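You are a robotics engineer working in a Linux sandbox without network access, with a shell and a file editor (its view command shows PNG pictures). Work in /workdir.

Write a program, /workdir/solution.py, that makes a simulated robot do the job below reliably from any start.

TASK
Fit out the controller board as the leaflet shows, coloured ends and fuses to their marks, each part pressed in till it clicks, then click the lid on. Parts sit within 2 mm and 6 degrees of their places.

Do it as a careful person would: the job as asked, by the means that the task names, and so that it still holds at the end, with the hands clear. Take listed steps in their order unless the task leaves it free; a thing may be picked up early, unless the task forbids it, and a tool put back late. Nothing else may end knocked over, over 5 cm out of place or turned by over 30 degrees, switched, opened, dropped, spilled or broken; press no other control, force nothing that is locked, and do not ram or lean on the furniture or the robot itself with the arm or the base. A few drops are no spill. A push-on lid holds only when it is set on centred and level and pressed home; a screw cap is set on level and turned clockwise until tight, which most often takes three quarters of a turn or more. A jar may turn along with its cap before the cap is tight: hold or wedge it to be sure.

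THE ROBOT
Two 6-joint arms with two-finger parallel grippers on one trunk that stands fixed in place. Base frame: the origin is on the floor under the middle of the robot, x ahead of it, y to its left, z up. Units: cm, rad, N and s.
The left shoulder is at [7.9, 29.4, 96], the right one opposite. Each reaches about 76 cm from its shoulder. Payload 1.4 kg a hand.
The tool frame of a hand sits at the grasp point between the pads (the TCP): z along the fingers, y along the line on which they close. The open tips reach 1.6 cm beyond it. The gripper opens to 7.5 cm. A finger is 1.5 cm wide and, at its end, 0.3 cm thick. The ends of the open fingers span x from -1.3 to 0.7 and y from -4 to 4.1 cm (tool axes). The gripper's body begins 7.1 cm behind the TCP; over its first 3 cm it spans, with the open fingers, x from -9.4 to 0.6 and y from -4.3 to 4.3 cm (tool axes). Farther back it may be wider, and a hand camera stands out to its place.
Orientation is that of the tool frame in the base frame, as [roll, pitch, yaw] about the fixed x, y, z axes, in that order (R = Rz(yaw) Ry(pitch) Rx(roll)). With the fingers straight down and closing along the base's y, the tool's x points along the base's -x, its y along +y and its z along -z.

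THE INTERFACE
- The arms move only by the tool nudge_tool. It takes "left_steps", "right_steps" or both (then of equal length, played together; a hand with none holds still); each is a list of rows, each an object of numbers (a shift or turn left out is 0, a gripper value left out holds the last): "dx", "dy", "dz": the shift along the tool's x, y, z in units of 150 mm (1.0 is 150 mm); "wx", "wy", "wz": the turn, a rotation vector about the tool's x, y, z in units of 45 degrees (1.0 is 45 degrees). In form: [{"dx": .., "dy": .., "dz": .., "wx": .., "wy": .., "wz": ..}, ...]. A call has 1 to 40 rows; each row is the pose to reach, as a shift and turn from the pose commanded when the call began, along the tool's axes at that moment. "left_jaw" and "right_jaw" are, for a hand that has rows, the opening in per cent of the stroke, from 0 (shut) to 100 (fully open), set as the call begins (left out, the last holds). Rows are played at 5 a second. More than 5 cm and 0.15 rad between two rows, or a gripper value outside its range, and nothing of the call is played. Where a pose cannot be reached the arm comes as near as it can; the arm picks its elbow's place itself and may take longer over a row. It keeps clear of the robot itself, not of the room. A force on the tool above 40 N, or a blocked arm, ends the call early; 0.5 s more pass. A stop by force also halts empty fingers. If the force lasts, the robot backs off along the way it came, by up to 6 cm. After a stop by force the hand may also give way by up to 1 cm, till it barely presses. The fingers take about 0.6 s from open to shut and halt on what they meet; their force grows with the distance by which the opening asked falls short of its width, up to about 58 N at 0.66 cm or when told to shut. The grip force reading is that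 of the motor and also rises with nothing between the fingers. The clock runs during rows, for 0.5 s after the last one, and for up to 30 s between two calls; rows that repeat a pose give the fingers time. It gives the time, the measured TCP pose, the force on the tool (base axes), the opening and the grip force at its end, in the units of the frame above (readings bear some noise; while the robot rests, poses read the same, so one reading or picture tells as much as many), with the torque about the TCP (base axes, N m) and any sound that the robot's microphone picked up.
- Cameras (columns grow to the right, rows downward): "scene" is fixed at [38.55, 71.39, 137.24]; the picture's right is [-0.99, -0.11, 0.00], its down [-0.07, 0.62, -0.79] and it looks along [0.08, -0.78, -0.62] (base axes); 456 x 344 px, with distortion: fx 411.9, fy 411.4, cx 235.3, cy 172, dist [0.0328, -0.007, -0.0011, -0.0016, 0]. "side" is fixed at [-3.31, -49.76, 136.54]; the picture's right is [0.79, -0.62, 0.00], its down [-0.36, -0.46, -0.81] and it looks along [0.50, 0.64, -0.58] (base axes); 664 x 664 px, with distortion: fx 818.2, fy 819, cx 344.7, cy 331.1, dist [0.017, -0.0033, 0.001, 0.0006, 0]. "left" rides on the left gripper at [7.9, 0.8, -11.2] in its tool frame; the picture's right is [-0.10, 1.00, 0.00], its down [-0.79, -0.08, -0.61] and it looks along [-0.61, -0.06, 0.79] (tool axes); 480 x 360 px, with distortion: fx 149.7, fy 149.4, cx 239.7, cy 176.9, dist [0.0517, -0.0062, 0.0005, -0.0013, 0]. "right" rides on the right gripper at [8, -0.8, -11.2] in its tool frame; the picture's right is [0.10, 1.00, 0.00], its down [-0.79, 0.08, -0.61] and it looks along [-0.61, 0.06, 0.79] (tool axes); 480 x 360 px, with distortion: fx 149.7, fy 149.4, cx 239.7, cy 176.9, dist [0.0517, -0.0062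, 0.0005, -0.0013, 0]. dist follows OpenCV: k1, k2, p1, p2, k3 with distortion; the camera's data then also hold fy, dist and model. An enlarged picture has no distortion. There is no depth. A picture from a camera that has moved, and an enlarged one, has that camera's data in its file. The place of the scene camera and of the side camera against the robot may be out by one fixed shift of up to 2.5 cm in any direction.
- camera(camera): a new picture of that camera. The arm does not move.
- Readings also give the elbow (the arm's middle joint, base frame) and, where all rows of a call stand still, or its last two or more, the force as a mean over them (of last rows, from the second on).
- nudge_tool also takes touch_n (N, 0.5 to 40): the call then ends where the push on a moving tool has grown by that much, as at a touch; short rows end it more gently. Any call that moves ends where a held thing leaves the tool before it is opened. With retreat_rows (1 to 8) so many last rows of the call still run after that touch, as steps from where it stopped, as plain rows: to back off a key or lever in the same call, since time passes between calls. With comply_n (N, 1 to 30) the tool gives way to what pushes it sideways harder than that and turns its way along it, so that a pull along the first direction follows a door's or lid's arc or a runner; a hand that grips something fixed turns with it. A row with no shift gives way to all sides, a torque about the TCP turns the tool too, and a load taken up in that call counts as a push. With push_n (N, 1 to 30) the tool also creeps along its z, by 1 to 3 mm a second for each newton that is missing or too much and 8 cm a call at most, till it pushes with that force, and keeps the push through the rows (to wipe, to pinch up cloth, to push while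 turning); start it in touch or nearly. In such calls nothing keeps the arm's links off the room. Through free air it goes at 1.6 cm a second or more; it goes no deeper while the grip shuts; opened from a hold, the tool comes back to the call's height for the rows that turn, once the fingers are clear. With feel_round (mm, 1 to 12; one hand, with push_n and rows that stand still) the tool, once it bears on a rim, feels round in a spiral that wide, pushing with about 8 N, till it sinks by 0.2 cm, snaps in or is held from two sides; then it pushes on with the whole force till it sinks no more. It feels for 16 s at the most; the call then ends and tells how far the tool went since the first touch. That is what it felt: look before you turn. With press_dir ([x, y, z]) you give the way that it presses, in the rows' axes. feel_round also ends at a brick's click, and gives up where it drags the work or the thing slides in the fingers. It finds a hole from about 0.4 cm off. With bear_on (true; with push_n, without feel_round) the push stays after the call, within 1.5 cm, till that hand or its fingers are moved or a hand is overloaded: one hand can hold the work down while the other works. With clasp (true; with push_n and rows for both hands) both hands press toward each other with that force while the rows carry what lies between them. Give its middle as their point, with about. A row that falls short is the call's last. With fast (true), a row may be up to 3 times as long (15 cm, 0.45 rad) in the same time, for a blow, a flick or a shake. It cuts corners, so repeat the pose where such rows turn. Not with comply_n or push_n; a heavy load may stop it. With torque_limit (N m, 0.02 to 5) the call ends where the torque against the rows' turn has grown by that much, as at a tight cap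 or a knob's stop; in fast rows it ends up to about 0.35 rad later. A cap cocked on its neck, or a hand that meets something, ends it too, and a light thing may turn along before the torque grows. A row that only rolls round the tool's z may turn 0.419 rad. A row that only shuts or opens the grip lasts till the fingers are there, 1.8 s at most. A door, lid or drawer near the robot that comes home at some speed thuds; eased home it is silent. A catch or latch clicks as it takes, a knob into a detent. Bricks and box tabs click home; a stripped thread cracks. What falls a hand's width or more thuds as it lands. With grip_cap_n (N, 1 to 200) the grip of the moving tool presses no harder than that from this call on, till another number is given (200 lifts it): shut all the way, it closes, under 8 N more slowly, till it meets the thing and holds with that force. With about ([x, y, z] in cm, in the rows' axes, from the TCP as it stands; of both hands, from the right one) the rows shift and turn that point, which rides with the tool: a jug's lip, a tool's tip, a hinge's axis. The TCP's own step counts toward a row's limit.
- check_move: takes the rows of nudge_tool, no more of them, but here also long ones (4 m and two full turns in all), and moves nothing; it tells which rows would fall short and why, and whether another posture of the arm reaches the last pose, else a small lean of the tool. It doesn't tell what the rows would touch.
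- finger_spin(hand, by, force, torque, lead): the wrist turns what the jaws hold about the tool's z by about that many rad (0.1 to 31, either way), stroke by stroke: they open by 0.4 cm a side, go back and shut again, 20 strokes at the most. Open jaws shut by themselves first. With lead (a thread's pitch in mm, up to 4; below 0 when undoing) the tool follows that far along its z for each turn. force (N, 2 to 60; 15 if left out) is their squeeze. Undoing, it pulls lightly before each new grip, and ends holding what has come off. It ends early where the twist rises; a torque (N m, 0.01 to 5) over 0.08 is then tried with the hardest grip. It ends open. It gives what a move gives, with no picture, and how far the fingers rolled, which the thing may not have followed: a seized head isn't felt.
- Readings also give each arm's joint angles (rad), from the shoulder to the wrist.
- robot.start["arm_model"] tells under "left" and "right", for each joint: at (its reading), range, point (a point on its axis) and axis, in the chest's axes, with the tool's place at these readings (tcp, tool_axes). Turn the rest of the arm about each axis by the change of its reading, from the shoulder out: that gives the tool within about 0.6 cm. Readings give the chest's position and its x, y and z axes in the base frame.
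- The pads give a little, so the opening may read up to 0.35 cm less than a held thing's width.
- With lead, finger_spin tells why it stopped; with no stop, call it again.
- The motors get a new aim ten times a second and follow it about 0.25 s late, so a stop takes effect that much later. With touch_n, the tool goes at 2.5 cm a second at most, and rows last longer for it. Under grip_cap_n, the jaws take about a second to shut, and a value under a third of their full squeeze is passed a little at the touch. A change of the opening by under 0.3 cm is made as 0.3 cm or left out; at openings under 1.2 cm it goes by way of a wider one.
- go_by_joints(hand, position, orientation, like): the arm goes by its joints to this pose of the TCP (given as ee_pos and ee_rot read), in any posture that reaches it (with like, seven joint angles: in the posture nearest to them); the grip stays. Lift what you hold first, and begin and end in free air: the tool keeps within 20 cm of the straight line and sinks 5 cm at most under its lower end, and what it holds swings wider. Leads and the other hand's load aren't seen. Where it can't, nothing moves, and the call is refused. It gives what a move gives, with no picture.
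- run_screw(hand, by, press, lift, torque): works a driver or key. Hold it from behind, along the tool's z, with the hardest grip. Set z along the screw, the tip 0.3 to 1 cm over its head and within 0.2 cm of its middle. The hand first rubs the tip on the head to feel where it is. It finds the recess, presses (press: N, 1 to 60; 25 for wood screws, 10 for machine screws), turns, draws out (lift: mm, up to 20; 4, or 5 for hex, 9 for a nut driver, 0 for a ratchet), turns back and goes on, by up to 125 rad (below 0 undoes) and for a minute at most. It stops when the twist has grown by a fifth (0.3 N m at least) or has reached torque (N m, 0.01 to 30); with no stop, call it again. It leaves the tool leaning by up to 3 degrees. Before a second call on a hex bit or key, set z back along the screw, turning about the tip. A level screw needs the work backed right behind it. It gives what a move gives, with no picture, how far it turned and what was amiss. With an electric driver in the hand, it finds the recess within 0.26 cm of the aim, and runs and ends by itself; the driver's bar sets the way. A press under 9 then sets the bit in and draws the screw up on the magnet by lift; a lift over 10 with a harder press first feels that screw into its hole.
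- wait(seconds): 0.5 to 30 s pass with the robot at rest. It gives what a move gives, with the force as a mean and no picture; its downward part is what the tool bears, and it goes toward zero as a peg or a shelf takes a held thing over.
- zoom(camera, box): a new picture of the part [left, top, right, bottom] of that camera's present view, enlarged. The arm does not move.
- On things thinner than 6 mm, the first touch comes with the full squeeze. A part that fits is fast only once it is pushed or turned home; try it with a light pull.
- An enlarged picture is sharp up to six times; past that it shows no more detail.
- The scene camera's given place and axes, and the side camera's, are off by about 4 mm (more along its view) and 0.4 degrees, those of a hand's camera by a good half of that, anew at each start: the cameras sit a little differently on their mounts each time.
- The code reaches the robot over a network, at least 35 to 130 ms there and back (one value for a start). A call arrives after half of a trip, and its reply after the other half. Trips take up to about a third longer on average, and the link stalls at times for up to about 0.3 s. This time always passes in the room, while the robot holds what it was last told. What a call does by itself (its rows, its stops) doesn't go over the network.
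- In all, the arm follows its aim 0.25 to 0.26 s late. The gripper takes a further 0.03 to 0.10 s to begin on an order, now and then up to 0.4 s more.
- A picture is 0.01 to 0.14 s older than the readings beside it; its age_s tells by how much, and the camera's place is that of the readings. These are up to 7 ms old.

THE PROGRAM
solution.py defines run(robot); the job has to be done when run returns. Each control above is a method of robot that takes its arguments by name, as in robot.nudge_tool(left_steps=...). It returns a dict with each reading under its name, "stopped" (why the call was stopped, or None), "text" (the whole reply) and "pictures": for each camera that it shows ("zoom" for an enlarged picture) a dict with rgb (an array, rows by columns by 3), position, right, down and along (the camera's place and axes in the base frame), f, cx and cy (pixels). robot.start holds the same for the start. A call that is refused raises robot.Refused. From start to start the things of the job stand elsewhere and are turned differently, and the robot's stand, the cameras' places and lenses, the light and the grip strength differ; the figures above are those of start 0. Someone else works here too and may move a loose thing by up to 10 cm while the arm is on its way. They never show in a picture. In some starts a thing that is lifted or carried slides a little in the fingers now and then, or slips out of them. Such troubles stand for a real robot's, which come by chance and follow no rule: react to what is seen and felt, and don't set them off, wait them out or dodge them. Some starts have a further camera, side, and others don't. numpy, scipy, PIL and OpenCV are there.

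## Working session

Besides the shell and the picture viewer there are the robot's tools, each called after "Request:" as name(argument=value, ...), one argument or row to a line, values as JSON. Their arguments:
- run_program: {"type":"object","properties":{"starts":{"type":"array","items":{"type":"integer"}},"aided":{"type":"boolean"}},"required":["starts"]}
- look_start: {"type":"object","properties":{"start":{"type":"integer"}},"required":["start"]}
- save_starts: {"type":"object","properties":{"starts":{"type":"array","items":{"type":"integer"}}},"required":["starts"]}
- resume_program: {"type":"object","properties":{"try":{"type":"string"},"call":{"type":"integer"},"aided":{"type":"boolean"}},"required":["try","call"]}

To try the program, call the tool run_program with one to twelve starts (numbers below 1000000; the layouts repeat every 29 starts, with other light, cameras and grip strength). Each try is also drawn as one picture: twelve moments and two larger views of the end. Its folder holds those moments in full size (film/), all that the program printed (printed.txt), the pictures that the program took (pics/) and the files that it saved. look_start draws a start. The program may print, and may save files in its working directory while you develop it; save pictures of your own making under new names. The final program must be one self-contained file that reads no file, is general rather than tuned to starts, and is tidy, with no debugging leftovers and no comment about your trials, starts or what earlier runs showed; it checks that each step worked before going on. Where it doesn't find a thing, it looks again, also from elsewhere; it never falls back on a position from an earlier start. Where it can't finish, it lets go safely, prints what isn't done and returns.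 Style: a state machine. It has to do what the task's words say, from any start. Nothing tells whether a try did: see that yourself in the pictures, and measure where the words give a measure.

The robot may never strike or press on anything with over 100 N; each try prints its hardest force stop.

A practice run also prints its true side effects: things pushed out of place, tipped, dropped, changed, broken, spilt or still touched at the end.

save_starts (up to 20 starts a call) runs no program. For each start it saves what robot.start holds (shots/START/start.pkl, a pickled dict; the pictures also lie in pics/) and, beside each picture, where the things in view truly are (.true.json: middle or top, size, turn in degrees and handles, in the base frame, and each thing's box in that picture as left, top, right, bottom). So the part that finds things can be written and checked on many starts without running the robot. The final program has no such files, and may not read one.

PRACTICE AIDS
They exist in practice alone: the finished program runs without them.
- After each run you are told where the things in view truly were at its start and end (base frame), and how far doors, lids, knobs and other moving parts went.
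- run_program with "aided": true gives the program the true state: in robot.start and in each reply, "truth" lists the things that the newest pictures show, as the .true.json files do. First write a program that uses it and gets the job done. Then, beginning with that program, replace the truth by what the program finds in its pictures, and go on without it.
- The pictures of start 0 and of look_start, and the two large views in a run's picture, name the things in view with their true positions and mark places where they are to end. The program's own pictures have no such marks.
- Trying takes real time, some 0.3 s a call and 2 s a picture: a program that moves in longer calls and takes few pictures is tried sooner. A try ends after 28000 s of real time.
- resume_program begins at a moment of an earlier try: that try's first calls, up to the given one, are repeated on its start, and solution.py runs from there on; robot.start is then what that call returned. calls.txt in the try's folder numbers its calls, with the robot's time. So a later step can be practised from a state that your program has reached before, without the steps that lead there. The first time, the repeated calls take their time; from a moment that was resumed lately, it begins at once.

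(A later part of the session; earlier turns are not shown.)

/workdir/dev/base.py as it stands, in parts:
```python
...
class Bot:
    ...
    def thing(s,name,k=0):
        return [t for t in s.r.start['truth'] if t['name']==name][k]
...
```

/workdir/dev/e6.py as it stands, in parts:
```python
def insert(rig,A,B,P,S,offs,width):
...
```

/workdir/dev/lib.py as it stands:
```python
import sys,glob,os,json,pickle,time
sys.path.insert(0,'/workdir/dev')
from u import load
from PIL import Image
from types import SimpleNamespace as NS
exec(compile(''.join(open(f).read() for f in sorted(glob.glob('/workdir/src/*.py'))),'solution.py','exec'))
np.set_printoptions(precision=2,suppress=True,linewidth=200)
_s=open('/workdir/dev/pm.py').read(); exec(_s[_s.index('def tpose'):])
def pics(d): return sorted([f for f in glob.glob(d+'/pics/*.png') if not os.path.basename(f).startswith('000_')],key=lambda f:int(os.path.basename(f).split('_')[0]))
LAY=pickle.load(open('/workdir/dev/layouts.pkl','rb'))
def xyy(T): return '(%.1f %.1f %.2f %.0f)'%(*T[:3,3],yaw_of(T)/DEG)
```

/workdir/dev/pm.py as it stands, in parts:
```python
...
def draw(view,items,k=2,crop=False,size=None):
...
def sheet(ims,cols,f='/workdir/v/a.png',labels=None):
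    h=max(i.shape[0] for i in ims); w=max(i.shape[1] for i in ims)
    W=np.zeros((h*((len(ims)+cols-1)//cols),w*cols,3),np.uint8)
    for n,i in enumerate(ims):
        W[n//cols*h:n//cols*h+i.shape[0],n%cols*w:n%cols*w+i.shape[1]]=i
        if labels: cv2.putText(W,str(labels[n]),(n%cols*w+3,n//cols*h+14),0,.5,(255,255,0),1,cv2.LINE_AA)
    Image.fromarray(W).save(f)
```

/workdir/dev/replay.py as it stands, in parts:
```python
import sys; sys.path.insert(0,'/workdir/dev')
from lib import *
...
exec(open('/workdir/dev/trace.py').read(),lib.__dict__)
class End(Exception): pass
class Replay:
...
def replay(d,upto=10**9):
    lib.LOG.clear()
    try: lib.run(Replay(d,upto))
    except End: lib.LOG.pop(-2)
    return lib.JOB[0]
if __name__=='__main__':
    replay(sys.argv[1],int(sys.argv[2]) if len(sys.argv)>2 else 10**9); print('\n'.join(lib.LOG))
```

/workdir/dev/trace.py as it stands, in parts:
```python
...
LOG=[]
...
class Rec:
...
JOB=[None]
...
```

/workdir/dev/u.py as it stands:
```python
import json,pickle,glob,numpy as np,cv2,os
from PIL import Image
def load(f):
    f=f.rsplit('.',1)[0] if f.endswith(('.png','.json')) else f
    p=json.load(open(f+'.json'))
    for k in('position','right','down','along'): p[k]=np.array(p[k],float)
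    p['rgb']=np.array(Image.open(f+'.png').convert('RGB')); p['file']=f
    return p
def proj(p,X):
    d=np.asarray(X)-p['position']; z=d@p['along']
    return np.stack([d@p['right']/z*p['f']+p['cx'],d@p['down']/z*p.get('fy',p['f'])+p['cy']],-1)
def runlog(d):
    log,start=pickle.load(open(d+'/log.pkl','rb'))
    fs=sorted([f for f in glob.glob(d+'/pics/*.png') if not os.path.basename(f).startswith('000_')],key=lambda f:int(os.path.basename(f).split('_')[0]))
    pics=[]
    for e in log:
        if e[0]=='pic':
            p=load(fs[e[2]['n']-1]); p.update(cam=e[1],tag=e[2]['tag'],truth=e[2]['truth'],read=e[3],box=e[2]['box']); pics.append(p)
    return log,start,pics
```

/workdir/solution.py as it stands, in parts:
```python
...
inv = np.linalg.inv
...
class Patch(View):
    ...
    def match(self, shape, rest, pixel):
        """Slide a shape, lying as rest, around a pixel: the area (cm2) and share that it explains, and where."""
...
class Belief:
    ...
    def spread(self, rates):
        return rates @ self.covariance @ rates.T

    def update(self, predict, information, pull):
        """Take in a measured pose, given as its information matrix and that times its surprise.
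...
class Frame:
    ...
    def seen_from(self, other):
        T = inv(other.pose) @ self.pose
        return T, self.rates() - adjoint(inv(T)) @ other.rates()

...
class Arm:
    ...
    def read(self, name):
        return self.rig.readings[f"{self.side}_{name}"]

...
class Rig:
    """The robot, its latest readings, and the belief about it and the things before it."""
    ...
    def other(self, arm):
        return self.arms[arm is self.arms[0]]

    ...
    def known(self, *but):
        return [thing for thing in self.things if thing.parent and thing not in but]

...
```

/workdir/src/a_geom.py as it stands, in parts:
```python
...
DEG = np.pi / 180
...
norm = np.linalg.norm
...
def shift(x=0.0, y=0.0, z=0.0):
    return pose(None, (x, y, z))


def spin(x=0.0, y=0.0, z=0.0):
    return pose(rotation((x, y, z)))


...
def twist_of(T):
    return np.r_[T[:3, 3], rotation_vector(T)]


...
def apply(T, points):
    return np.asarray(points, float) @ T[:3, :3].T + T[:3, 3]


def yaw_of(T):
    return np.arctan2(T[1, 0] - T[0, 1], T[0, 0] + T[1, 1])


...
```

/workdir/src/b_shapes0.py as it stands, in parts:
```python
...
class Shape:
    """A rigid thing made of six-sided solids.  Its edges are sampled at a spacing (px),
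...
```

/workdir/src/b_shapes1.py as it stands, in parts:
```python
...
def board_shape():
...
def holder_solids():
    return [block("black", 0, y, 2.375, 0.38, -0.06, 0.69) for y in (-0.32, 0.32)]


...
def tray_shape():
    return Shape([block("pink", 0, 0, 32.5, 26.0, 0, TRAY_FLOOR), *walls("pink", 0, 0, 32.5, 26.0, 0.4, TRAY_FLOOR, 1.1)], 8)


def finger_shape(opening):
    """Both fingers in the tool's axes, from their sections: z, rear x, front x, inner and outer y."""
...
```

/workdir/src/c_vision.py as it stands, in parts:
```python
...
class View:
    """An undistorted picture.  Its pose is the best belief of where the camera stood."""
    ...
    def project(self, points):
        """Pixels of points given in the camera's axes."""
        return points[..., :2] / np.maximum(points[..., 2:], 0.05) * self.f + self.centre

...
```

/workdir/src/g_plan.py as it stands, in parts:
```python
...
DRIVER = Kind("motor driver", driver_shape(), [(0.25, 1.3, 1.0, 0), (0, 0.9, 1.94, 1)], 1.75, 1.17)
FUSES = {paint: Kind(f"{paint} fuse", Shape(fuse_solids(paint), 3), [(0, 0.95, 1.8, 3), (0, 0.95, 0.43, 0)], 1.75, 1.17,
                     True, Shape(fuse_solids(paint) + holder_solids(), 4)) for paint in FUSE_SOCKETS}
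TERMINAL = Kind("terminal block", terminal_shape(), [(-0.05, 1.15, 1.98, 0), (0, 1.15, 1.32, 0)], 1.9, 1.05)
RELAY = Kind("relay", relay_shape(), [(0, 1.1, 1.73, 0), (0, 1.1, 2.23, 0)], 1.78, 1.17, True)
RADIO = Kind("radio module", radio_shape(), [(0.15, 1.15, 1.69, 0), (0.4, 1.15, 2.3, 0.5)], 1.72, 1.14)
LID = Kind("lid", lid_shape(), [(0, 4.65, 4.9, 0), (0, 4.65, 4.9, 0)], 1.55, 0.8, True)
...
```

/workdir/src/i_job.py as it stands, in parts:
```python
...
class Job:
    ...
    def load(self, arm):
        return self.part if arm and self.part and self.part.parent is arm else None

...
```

```bash
cd /workdir && cat > dev/hook.py <<'EOF'

OBS=[]
_obs2=Rig.observe
def _name(j,t):
    if t.kind: return t.kind.name+('+' if t.shape is not t.kind.shape else '')
    return 'board' if t is j.scene.board else 'tray' if t is j.scene.tray else 'holder'
def _observe2(self,arm,view,thing,*a,**k):
    j=JOB[0]; eye=inv(arm.camera.pose); g,r=thing.seen_from(arm.camera)
    o=dict(pic=self.robot.npic,call=len(self.robot.log),name=_name(j,thing),guess=g,spread=self.belief.spread(r),cam=arm.camera.pose,side=arm.side,
      others=[('fingers',eye@one.pose,one.opening) for one in (arm,self.other(arm))]+[(_name(j,t),eye@t.pose,t.parent is j.scene.board) for t in self.known(thing)],
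      state=[l for l in LOG if re.match(r'  \w+ #',l)][-1].split()[0],held=thing.parent in self.arms,mine=thing is j.part)
    f=_obs2(self,arm,view,thing,*a,**k)
    o.update(T=f.T,share=f.share,count=f.count,found=f.found,after=thing.seen_from(arm.camera)[0]); OBS.append(o); return f
Rig.observe=_observe2
_save=Rec.save
def _save2(s): _save(s); pickle.dump(OBS,open('obs.pkl','wb'))
Rec.save=_save2
EOF
cat > dev/dump.py <<'EOF'
import sys,pickle,glob,os,types; sys.path.insert(0,'/workdir/dev')
from u import load
import numpy as np
d=sys.argv[1]
lib=types.ModuleType('lib'); exec(open(d+'/solution.py').read()+open('/workdir/dev/hook.py').read(),lib.__dict__)
def pics(d): return sorted([f for f in glob.glob(d+'/pics/*.png') if not os.path.basename(f).startswith('000_')],key=lambda f:int(os.path.basename(f).split('_')[0]))
s=open('/workdir/dev/replay.py').read(); exec(s[s.index('class End'):s.index("if __name__")])
replay(d); pickle.dump(lib.OBS,open(d+'/obs.pkl','wb')); print(d,len(lib.OBS),lib.OBS[-1]['pic'],len(pics(d)))
EOF
cat dev/hook.py >> dev/trace.py
export OMP_NUM_THREADS=1 OPENBLAS_NUM_THREADS=1; time (echo runs/016_* runs/015_start{33,35,38,40,49,51,52,54} | xargs -n1 -P2 python3 dev/dump.py 2>&1 | grep runs)
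```

```text
runs/016_start34 436 309 309
runs/016_start29 562 371 371
runs/016_start39 474 331 331
runs/016_start40 489 343 343
runs/015_start33 385 247 247
runs/015_start35 367 249 249
runs/015_start38 285 192 192
runs/015_start40 484 315 315
runs/015_start49 429 283 283
runs/015_start51 395 273 273
runs/015_start52 510 329 329
runs/015_start54 541 364 364
real	8m29.083s
user	15m7.726s
sys	0m9.339s
```

```bash
cd /workdir && cat >> dev/lib.py <<'EOF'
def SH():
    S={k.name:k.shape for k in (DRIVER,TERMINAL,RELAY,RADIO,LID,*FUSES.values())}
    S.update({k.name+'+':k.upright for k in FUSES.values()}); S.update(board=board_shape(),tray=tray_shape(),holder=Shape(holder_solids())); return S
SHAPES=SH()
def obs(d):
    O=pickle.load(open(d+'/obs.pkl','rb')); fs=pics(d)
    return [NS(file=fs[o['pic']-1],run=d,**o) for o in O]
def vw(o): return View(load(o.file),o.cam)
def oth(o): return [(finger_shape(x),T) if n=='fingers' else (SHAPES[n],T) for n,T,x in o.others]
def tws(T):
    t=twist_of(T); return '[%5.2f %5.2f %5.2f|%4.1f %4.1f %4.1f]'%(*t[:3],*t[3:]/DEG)
EOF
cat > v/t40.py <<'EOF'
import sys; sys.path.insert(0,'/workdir/dev')
from lib import *
ims=[];lab=[]
for d in ['runs/016_start34','runs/016_start39','runs/016_start40','runs/015_start33']:
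    O=obs(d); L=[o for o in O if o.name=='lid' and o.state=='press'][-1]
    B=[o for o in O if o.name=='board' and o.side==L.side and o.state in('sight','align') and o.pic>L.pic-40 and norm(o.cam[:3,3]-L.cam[:3,3])<3][0]
    T=L.T@shift(z=-0.8)
    if abs(yaw_of(inv(T)@B.T))>1: T=T@spin(z=np.pi)
    print(d,B.pic,L.pic,'guess',tws(inv(T)@B.guess),'fit',tws(inv(T)@B.T),'%.2f'%B.share,'cam',inv(T)[:3,3])
    v=vw(B); ims.append(draw(v,[(SHAPES['board'],T,oth(B))],2)); lab.append(d)
sheet(ims,2,labels=lab)
EOF
python3 v/t40.py
```

```text
runs/016_start34 295 308 guess [-0.04 -0.06 -0.28| 0.9 -0.2 -0.2] fit [ 0.12 -0.16 -0.12| 0.5 -0.2  0.3] 0.46 cam [22.37 26.7  23.96]
runs/016_start39 317 330 guess [-0.24  0.24 -0.17|-0.2 -0.1 -0.3] fit [ 0.09  0.29  0.07| 0.2 -0.0  0.3] 0.51 cam [-28.42 -20.87  23.66]
runs/016_start40 330 342 guess [ 0.09 -0.06 -0.05| 0.1  0.1 -0.1] fit [-0.05 -0.27  0.08|-0.1  0.1  0.1] 0.48 cam [27.88 21.67 23.77]
runs/015_start33 236 246 guess [-0.24 -0.11  0.00| 0.1 -0.3 -0.2] fit [-0.35  0.13  0.03| 0.2 -0.1 -1.9] 0.23 cam [ 18.28 -30.49  23.84]
```

View /workdir/v/a.png

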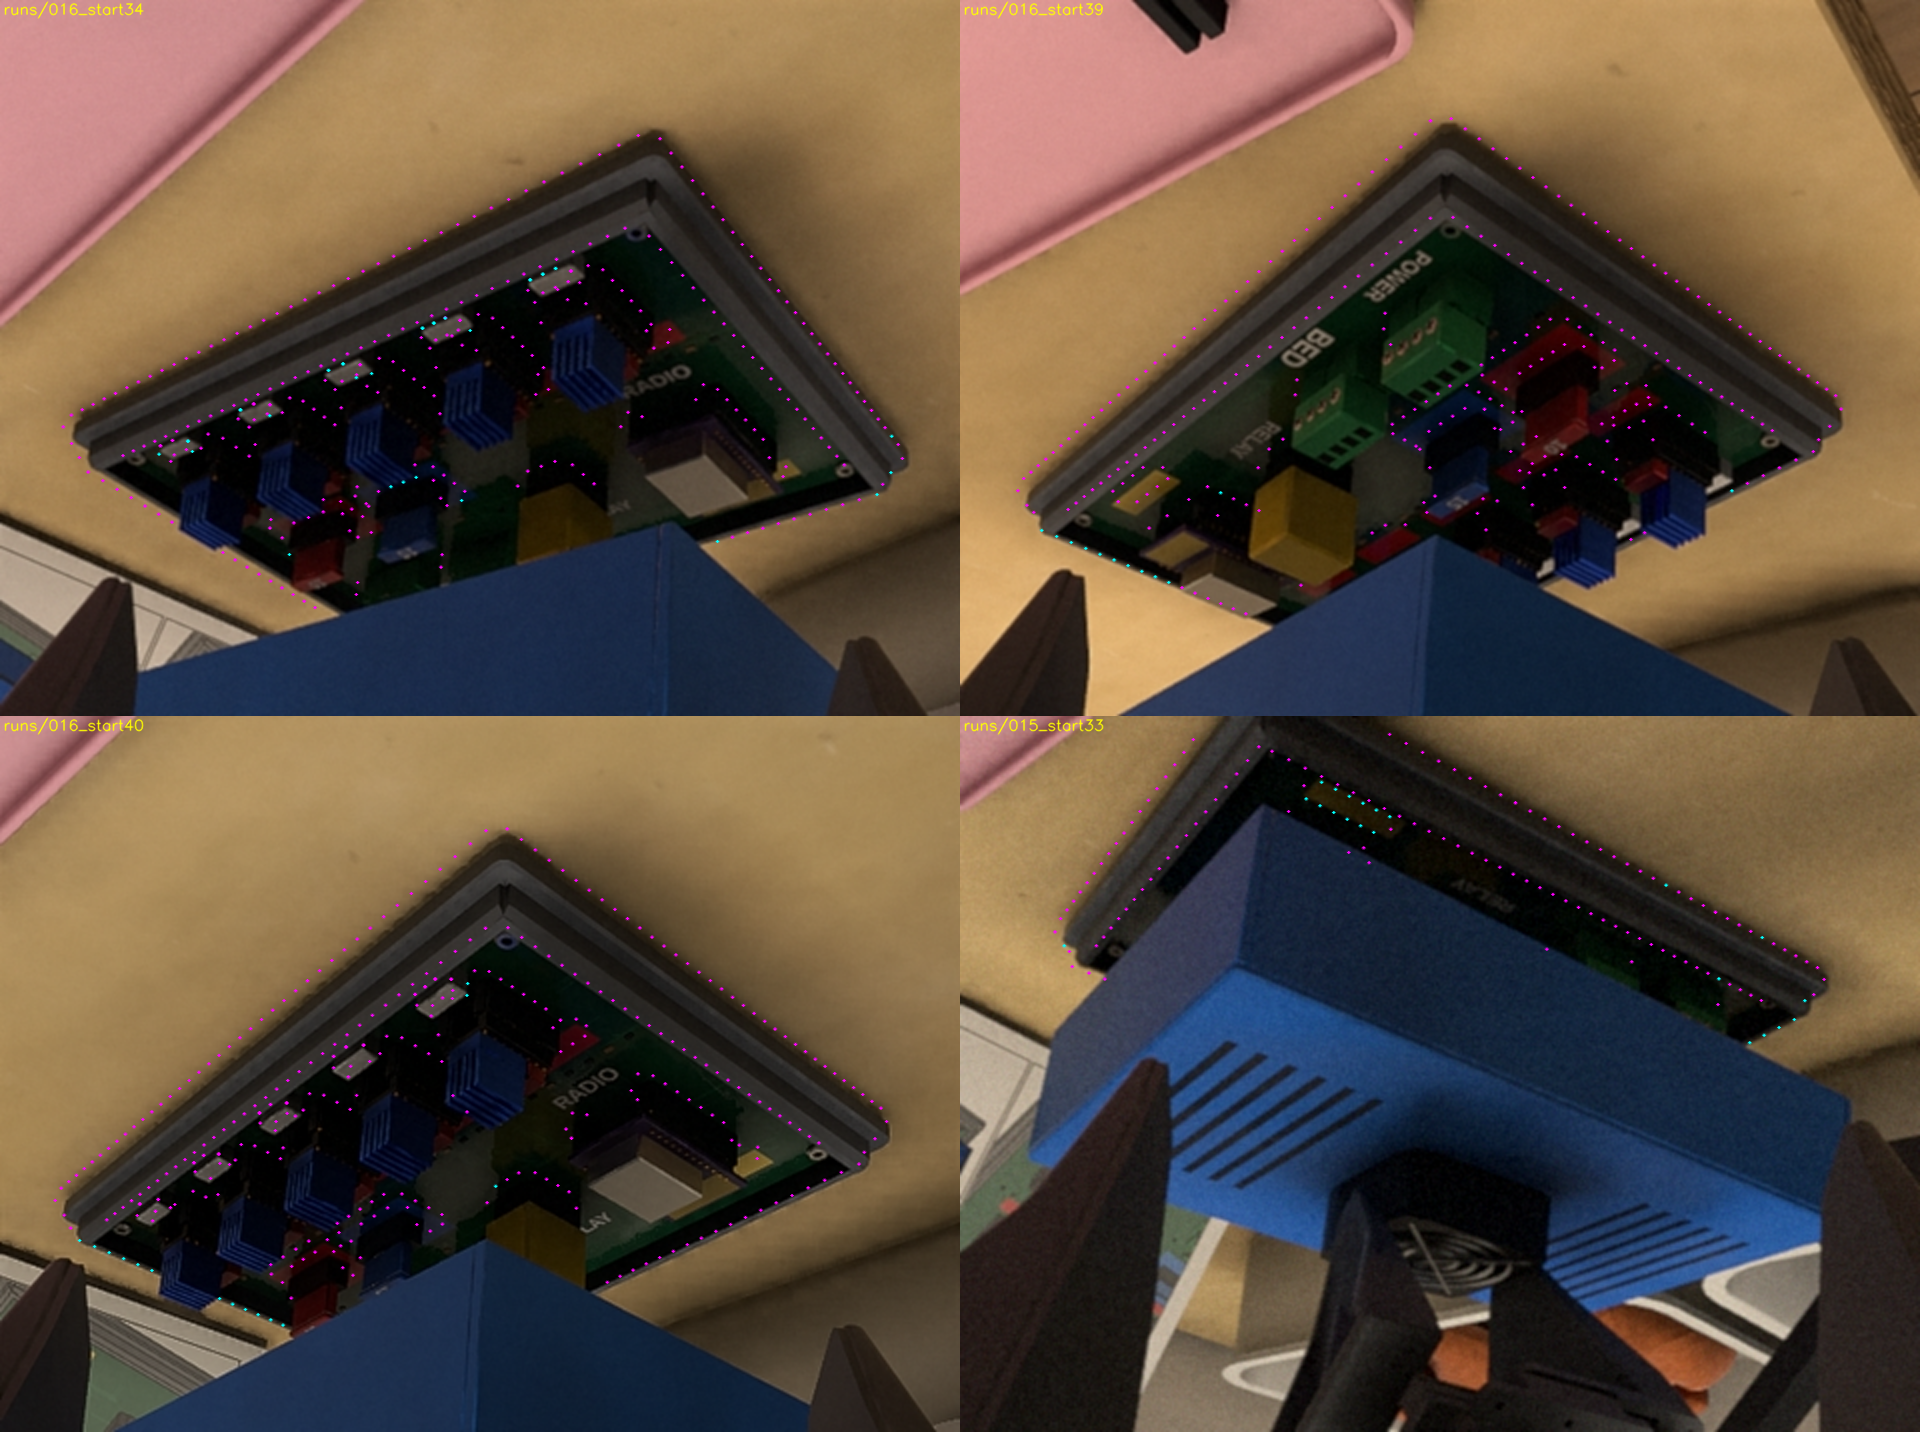

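```bash
cd /workdir && cat > v/t41.py <<'EOF'
import sys; sys.path.insert(0,'/workdir/dev')
from lib import *
ims=[];lab=[]
def lines(v,T,k,c,r,gam):
    im=(255*(np.clip(v.rgb,0,255)/255)**gam).astype(np.uint8)
    im=cv2.resize(im,None,fx=k,fy=k,interpolation=cv2.INTER_CUBIC)
    for hx,hy,z,col in ((9.9,6.9,0,(255,0,0)),(9.9,6.9,.7,(0,255,0)),(9.45,6.45,.7,(0,255,255)),(9.45,6.45,1.55,(255,255,0)),(9.1,6.1,1.55,(255,0,255))):
        P=np.array([(-hx,-hy,z),(hx,-hy,z),(hx,hy,z),(-hx,hy,z)]); P=np.concatenate([np.linspace(a,b,30) for a,b in zip(P,np.roll(P,1,0))])
        for a in v.project(apply(T,P)): cv2.circle(im,tuple(int(x*16) for x in (a+.5)*k-.5),24,col,-1,cv2.LINE_AA,4)
    p=v.project(apply(T,np.array(c)))*k
    return cv2.getRectSubPix(im,(r,r*3//4),tuple(map(float,p)))
for d in ['runs/016_start39','runs/016_start40']:
    O=obs(d); B=[o for o in O if o.name=='board' and o.state=='sight'][-1]
    s=np.sign(inv(B.T)[:2,3]); v=vw(B)
    for c in ((9*s[0],6*s[1],1),(-8.3*s[0],6*s[1],1),(9*s[0],-5.3*s[1],1)): ims.append(lines(v,B.T,6,c,600,.55)); lab.append(d)
sheet(ims,3,labels=lab)
EOF
python3 v/t41.py
```

```text
(no output)
```

View /workdir/v/a.png

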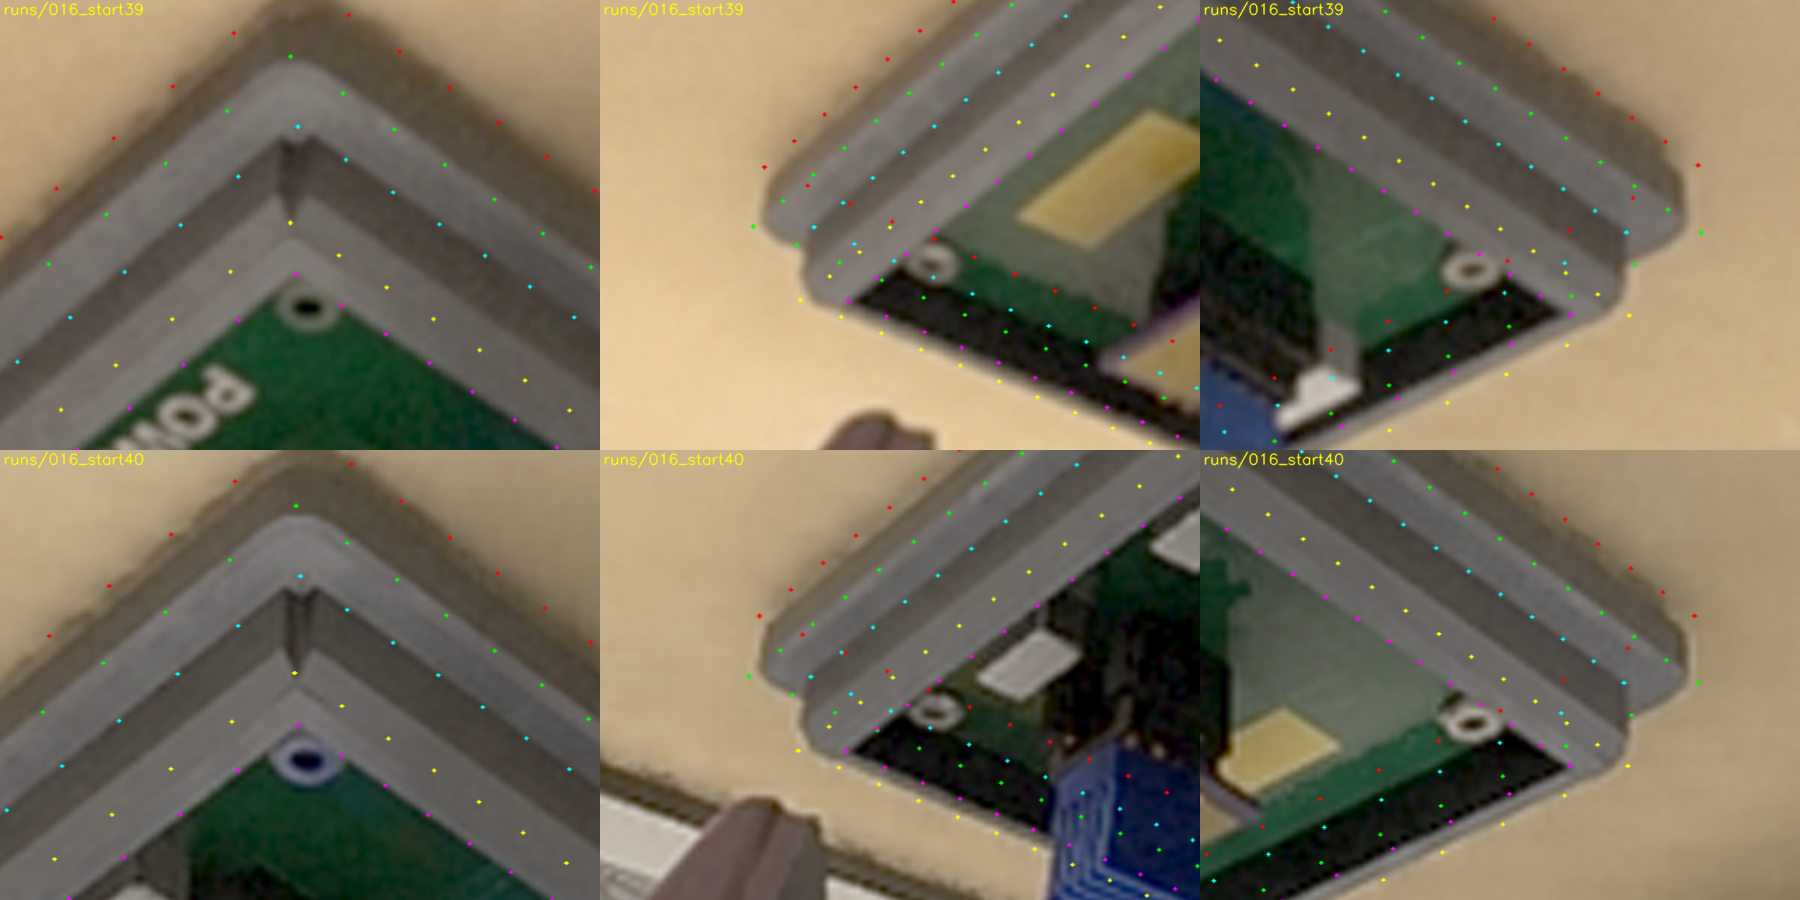

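```bash
cd /workdir && cat > v/t42.py <<'EOF'
import sys; sys.path.insert(0,'/workdir/dev')
from lib import *
for d in sys.argv[1:]:
    O=obs(d); last=None; print(d); line=''
    for i,o in enumerate(O):
        if o.name=='board' and o.state in('sight','align','press','inspect'):
            p=(o.cam@o.after); q=np.r_[p[:2,3],yaw_of(p)/DEG]
            if o.state=='sight':
                nm=next(x.name for x in O[i:] if x.mine)
                print(line); line='%-6s %s start %s:'%(nm[:6],o.side[0],q.round(1)); q0=q
            elif o.state!='align' or O[i+2].state!='align': line+=' %s(%.1f %.1f)'%(o.state[0],*(q-q0)[:2])
    print(line)
EOF
python3 v/t42.py runs/016_start39 runs/016_start29
```

```text
runs/016_start39

motor  l start [50.3 18.2 12.2]: a(-0.1 -0.2) p(-0.1 -0.2) p(-0.1 -0.2) p(-0.2 -0.2) p(-0.1 -0.1)
motor  l start [50.5 18.1 11.9]: a(-0.2 -0.3) p(-0.2 -0.2) p(-0.2 -0.1) p(-0.3 -0.2) p(-0.3 -0.1) p(-0.3 -0.1) p(-0.3 -0.2) i(-0.0 -0.2)
motor  l start [50.2 18.2 12.1]: a(-0.0 -0.1) p(-0.1 -0.3) p(-0.0 -0.2) p(-0.2 -0.1) p(-0.2 -0.1) p(-0.3 -0.2) p(-0.2 -0.1) p(-0.4 -0.1) p(-0.3 -0.0) p(-0.3 -0.2)
motor  l start [48.9 18.4 13.3]: a(-1.0 -0.1) p(-1.1 -0.1) p(-0.9 -0.1)
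motor  l start [48.  18.4 13.4]: a(-0.1 -0.1) p(-0.2 -0.2) p(-0.2 -0.0)
motor  l start [48.  18.4 13.5]: a(-0.1 -0.1) p(-0.2 -0.1) p(-0.2 -0.1) p(-0.4 -0.1) p(-0.4 0.0) p(-0.5 -0.1) p(-0.4 -0.0) p(-0.6 -0.0) p(-0.4 0.0) p(-0.4 0.0)
motor  l start [47.8 18.4 13.3]:
motor  l start [45.5 19.1 14. ]:
motor  l start [45.7 19.1 14.1]:
motor  l start [45.6 19.  14.1]: a(-0.0 -0.3) p(-0.0 -0.1) p(-0.1 -0.2) p(-0.1 -0.1) p(-0.0 -0.1) p(-0.1 -0.1) i(0.1 -0.2)
motor  l start [45.6 19.1 14.3]: a(-0.0 -0.1) p(-0.0 -0.0) p(-0.0 -0.1) p(-0.1 -0.0) p(-0.1 -0.0) p(-0.1 -0.1) i(0.1 -0.1)
motor  l start [45.5 19.1 14.1]: a(0.1 -0.0) p(0.1 -0.1) p(0.1 -0.1) p(0.0 -0.1) p(0.0 -0.0) p(0.0 -0.1) i(0.2 -0.1)
motor  l start [45.5 19.2 14.3]: a(-0.0 -0.2) p(-0.1 -0.1) p(0.0 0.1) p(-0.1 0.0) p(-0.1 0.0) p(-0.1 -0.1) p(-0.1 -0.0) i(0.1 -0.0)
blue f l start [45.5 18.9 14.4]: a(-0.2 -0.2) p(-0.1 -0.2) p(-0.1 -0.3) p(-0.1 -0.2) p(-0.2 -0.1) p(-0.2 -0.2) p(-0.1 -0.3) i(-0.0 -0.2)
red fu l start [45.4 18.9 14.3]: a(-0.1 -0.0) p(-0.1 -0.1) p(-0.1 -0.1) p(-0.2 -0.1) p(-0.1 -0.1) p(-0.1 -0.1) p(-0.1 -0.1) i(0.1 -0.2)
termin l start [45.5 18.9 14. ]: a(-0.2 0.0) p(-0.2 -0.0) p(-0.2 -0.1) p(-0.1 -0.1) p(-0.1 -0.1) p(-0.2 -0.1) p(-0.2 -0.2) i(0.0 -0.3)
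termin l start [45.4 18.9 14.3]: a(-0.1 -0.0) p(-0.2 -0.0) p(-0.2 -0.1) p(-0.3 -0.1) p(-0.2 -0.1) p(-0.3 -0.1) p(-0.3 -0.2) i(0.0 -0.2)
radio  l start [45.6 18.8 14.1]: a(-0.2 -0.1) p(-0.3 -0.2) p(-0.3 -0.1) p(-0.3 -0.1) p(-0.3 -0.1) p(-0.3 -0.0) i(0.0 -0.3)
relay  l start [45.4 19.1 13.8]: a(-0.2 0.0) p(-0.2 -0.0) p(-0.1 -0.1) p(-0.2 -0.2) p(-0.2 -0.1) p(-0.1 -0.1) p(-0.1 -0.1) p(-0.1 -0.1) p(-0.1 -0.1) p(-0.1 -0.1) i(0.1 -0.4)
lid    r start [45.7 19.1 14.1]:
runs/016_start29

motor  l start [57.7 21.1  2.2]: a(-0.2 -0.2) p(-0.2 -0.1) p(-0.3 0.0) p(-0.3 0.1) p(-0.3 0.1) p(-0.3 -0.0) i(0.3 -0.1)
motor  l start [57.7 21.4  2.5]: a(-0.4 0.0) p(-0.4 -0.0) p(-0.4 -0.0)
motor  l start [57.5 21.4  2.1]: a(-0.2 -0.0) p(-0.2 -0.1) p(-0.3 -0.1) p(-0.3 -0.0) p(-0.3 -0.2) p(-0.3 0.0) i(-0.1 -0.0)
motor  l start [57.3 21.6  3.1]: a(-0.3 -0.2) p(-0.3 -0.1) p(-0.2 -0.2) p(-0.3 -0.2) p(-0.3 -0.1) p(-0.3 -0.2) i(0.0 -0.2)
motor  l start [57.5 21.6  2.5]: a(-0.2 -0.3) p(-0.3 -0.2) p(-0.3 -0.2) p(-0.2 -0.1) p(-0.3 -0.3) p(-0.3 -0.3) i(-0.1 -0.3)
motor  l start [57.3 21.5  1.8]: a(-0.1 -0.1) p(-0.2 -0.0) p(-0.2 -0.1) p(-0.1 0.0) p(-0.1 -0.1) p(-0.2 -0.0) i(-0.0 -0.2)
blue f l start [57.2 21.4  1.8]: a(-0.2 -0.1) p(-0.2 -0.1) p(-0.2 -0.1) p(-0.3 -0.1) p(-0.3 -0.1) p(-0.3 -0.1) i(-0.0 -0.1)
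red fu l start [57.1 21.4  1.8]: a(-0.1 0.0) p(-0.1 -0.0) p(-0.1 -0.0) p(-0.2 -0.0) p(-0.2 -0.1) p(-0.1 -0.1) i(0.1 -0.1)
termin l start [57.2 21.5  1.5]: a(-0.2 -0.0) p(-0.3 -0.2)
termin l start [57.3 21.4  1.5]: a(-0.2 -0.0) p(-0.2 -0.0) p(-0.2 -0.0) p(-0.2 -0.0) p(-0.3 -0.0) p(-0.3 -0.1) i(0.0 -0.3)
termin l start [57.3 21.4  1.6]: a(-0.2 -0.2) p(-0.2 -0.1) p(-0.2 -0.1) p(-0.3 -0.1) p(-0.3 -0.0) p(-0.3 -0.1) i(0.0 -0.0)
radio  l start [57.3 21.4  1.5]: a(0.2 0.1) p(0.2 0.0) p(0.2 -0.0) p(0.2 0.1) p(0.1 0.1) p(0.1 0.0) i(0.6 -0.1)
relay  l start [57.4 21.5  1.7]: a(-0.3 -0.1) p(-0.4 -0.1) p(-0.4 -0.2) p(-0.4 -0.1) p(-0.4 -0.0) p(-0.4 -0.1) p(-0.4 -0.1) p(-0.4 -0.1) i(0.1 -0.2)
lid    r start [57.6 22.   1. ]:
lid    r start [57.3 22.2  1.5]:
lid    r start [56.8 22.4  1.8]:
lid    r start [56.3 22.3  1.6]:
lid    r start [55.8 22.3  2.5]:
lid    r start [55.7 22.4  2.3]:
lid    r start [55.3 22.3  2.2]:
lid    r start [55.3 22.3  2.2]:
```

```bash
cd /workdir && awk '/^== /{n++} n>=5&&n<=7' runs/016_start39/trace.txt | grep -n "" | grep -v "tool\[" | cut -c1-150 | sed -n 1,80p
```

```text
1:== motor driver left head -90 lean 10 cost 0.0 at [44.   0.8 74.6] to slot [44.6 22.7]
2:  approach #272
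4:  straddle #275
8:  take #281
9:    p136 motor 0.72/124 held[-0.01 -0.05 -0.01|-0.0  0.2 -0.6] F[ 0. -1. -3.] w0.99
10:  carry #284
11:  sight #285
12:    p137 board 0.78/369
13:  align #286
14:    p138 board 0.71/302 motor 0.61/101 off[-0.08  0.07  1.34|-1.0  0.0  0.3] held[-0.01 -0.07 -0.23|-1.2  0.4 -0.4] F[-5.  1.  1.] w0.99
15:    p139 board 0.71/289 motor 0.68/110 off[ 0.11  0.13  0.89| 0.0 -0.2  0.4] held[-0.01 -0.07 -0.23|-1.2  0.4 -0.4] F[-3.  1.  1.] w0.99
16:    p140 board 0.74/296 motor 0.68/110 off[ 0.00  0.06  0.86| 0.0  0.1  0.1] held[-0.01 -0.07 -0.23|-1.2  0.4 -0.4] F[-2.  1.  1.] w0.99
17:  press #292
18:    p141 board 0.73/291 motor 0.62/103 off[-0.07  0.04  0.49| 0.0  0.1  0.1] held[-0.01 -0.07 -0.23|-1.2  0.4 -0.4] F[-1.  1.  2.] w0.99
19:    p142 board 0.73/283 motor 0.60/100 off[-0.04  0.03  0.33| 0.1 -0.0 -0.0] held[-0.01 -0.07 -0.23|-1.2  0.4 -0.4] F[-1.  1. -0.] w0.99
20:    p143 board 0.73/277 motor 0.62/104 off[-0.04  0.03  0.17| 0.2  0.2 -0.0] held[-0.01 -0.07 -0.23|-1.2  0.4 -0.4] F[-1.  0.  4.] w0.99
21:    p144 board 0.73/273 motor 0.62/103 off[-0.03  0.00  0.13| 0.2  0.1 -0.0] held[-0.01 -0.07 -0.23|-1.2  0.4 -0.4] F[-1.  1. 11.] w0.99
22:    ! 301 heard: snap
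23:    p145 board 0.70/260 motor 0.58/98 off[-0.01  0.06  0.05| 0.2  0.2  0.0] held[-0.01 -0.07 -0.23|-1.2  0.4 -0.4] F[-3.  2. 11.] w0.99
24:  release #302
25:  inspect #305
26:    p146 board 0.71/293 motor 0.75/129 off[-0.01  0.08  0.08| 0.3  0.0  0.3] F[ 1.  1. -3.] w1.89
27:  choose #306
28:== motor driver right head 90 lean 30 cost 4.1 at [58.7 -6.7 74.5] to tray [42.1  1. ]
29:  approach #306
31:  straddle #309
35:  take #315
36:    p151 motor 0.70/164 held[-0.01 -0.09 -0.00|-0.6  0.1  0.3] F[ 1.  2. -2.] w0.99
37:  carry #318
38:  set_down #319
39:    p152 motor 0.70/163 off[-0.01  0.05  3.53|-0.0 -0.2  0.1] held[-0.01 -0.09 -0.00|-0.6  0.1  0.3] F[-1. -1.  2.] w0.99
40:  release #325
41:  inspect #327
43:  choose #328
44:== motor driver left head -90 lean 10 cost 0.0 at [42.1  1.  74.6] to slot [41.5 21.9]
45:  approach #328
47:  straddle #331
51:  take #337
52:    p158 motor 0.68/117 held[ 0.02 -0.10 -0.00|-0.1 -0.4 -0.4] F[ 1. -2. -2.] w0.99
53:  carry #340
54:  sight #341
55:    p159 board 0.77/342
56:  align #342
57:    p160 board 0.74/308 motor 0.60/90 off[ 0.13  0.16  1.49| 0.3 -0.2  0.2] held[ 0.02 -0.10 -0.00|-0.1 -0.4 -0.4] F[-1.  0.  2.] w0.99
58:    p161 board 0.75/306 motor 0.63/83 off[ 0.01  0.18  0.90| 0.3 -0.1  0.2] held[ 0.02 -0.10 -0.00|-0.1 -0.4 -0.4] F[-1.  0.  2.] w0.99
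59:    p162 board 0.75/306 motor 0.63/82 off[ 0.01  0.13  0.85| 0.2 -0.1  0.2] held[ 0.02 -0.10 -0.00|-0.1 -0.4 -0.4] F[-4.  1.  1.] w0.99
60:    p163 board 0.75/307 motor 0.65/84 off[-0.01  0.09  0.85| 0.1  0.0  0.2] held[ 0.02 -0.10 -0.00|-0.1 -0.4 -0.4] F[-1.  0.  2.] w0.99
61:  press #350
62:    p164 board 0.76/301 motor 0.42/58 off[ 0.02  0.05  0.38| 0.1  0.0  0.2] held[ 0.02 -0.10 -0.00|-0.1 -0.4 -0.4] F[-0.  0.  3.] w0.99
63:    p165 board 0.73/294 motor 0.47/68 off[-0.03  0.02  0.15|-0.1  0.1  0.1] held[ 0.02 -0.10 -0.00|-0.1 -0.4 -0.4] F[ 4. -1.  4.] w0.99
64:    p166 board 0.76/304 motor 0.46/66 off[-0.03 -0.01  0.12| 0.0 -0.1  0.0] held[ 0.02 -0.10 -0.00|-0.1 -0.4 -0.4] F[ 3. -0.  8.] w0.99
65:    p167 board 0.75/302 motor 0.46/67 off[-0.02 -0.02  0.11|-0.0 -0.2  0.0] held[ 0.02 -0.10 -0.00|-0.1 -0.4 -0.4] F[-3.  1. 11.] w0.99
66:    ! 359 heard: snap
67:    p168 board 0.74/295 motor 0.47/66 off[ 0.00  0.02  0.02| 0.1 -0.2  0.1] held[ 0.02 -0.10 -0.00|-0.1 -0.4 -0.4] F[ 1. -0. 13.] w0.99
68:  release #360
69:  inspect #363
70:    p169 board 0.74/337 motor 0.71/153 off[-0.10  0.08  0.10| 0.0  2.5 -0.1] F[ 1. -0. -3.] w1.89
71:  choose #364
```

```bash
cd /workdir && awk '/^== /{n++} n==3' runs/016_start39/trace.txt | cut -c1-150 | sed -n 1,52p
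```

```text
== motor driver left head -90 lean 10 cost 0.0 at [43.7 -0.8 74.7] to slot [50.1 22.9]
  approach #210
    p106 motor 0.81/197 tool[-0.24 -0.42  3.75|-0.1 -0.2  0.3] F[-2.  1.  1.] w2.33
  straddle #212
    p107 motor 0.81/215 tool[-0.16 -0.07  1.65|-0.0  0.1  0.1] F[-1.  0.  2.] w2.33
    p108 motor 0.79/187 tool[ 0.05  0.02  0.63|-0.0 -0.0 -0.1] F[-1.  0.  2.] w2.33
    p109 motor 0.80/194 tool[ 0.06 -0.00  0.05|-0.0 -0.1 -0.2] F[-0.  1.  2.] w2.33
  take #218
    p110 motor 0.71/123 held[-0.02 -0.05 -0.00| 0.3  0.4 -0.5] F[ 4. -4. -1.] w0.99
  carry #221
  sight #222
    p111 board 0.39/215 MISS
    p113 board 0.83/226
    p114 board 0.83/366
  choose #228
  carry #228
  sight #229
    p115 board 0.75/355
  align #230
    p116 board 0.70/285 motor 0.62/108 off[ 0.12  0.25  1.44| 0.2  0.4 -0.6] held[-0.04  0.02 -0.10| 0.1  1.1 -1.3] F[-1.  1.  2.] w0.99
    p117 board 0.69/280 motor 0.67/108 off[-0.06  0.01  0.82| 0.0 -0.0  0.4] held[-0.04  0.02 -0.10| 0.1  1.1 -1.3] F[1. 0. 1.] w0.99
  press #234
    p118 board 0.68/259 motor 0.65/111 off[-0.05  0.10  0.31| 0.1 -0.2 -0.1] held[-0.04  0.02 -0.10| 0.1  1.1 -1.3] F[-1.  0.  2.] w0.99
    p119 board 0.69/256 motor 0.64/103 off[-0.05  0.08  0.21| 0.1  0.1 -0.0] held[-0.04  0.02 -0.10| 0.1  1.1 -1.3] F[-5.  1.  3.] w0.99
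    p120 board 0.69/257 motor 0.64/108 off[-0.04  0.07  0.18|-0.0  0.0 -0.0] held[-0.04  0.02 -0.10| 0.1  1.1 -1.3] F[-5.  1.  6.] w0.99
    p121 board 0.69/259 motor 0.63/106 off[-0.04  0.06  0.16|-0.0  0.0  0.0] held[-0.04  0.02 -0.10| 0.1  1.1 -1.3] F[ 0. -0. 11.] w0.99
    ! 243 heard: snap
    p122 board 0.69/250 motor 0.57/92 off[-0.04  0.06  0.05|-0.0 -0.2  0.1] held[-0.04  0.02 -0.10| 0.1  1.1 -1.3] F[ 3. -1. 14.] w0.99
  release #244
  inspect #247
    p123 board 0.68/260 motor 0.76/138 off[-0.02  0.07  0.08| 0.1  0.3  1.2] F[ 0. -0. -3.] w1.89
  choose #248
```

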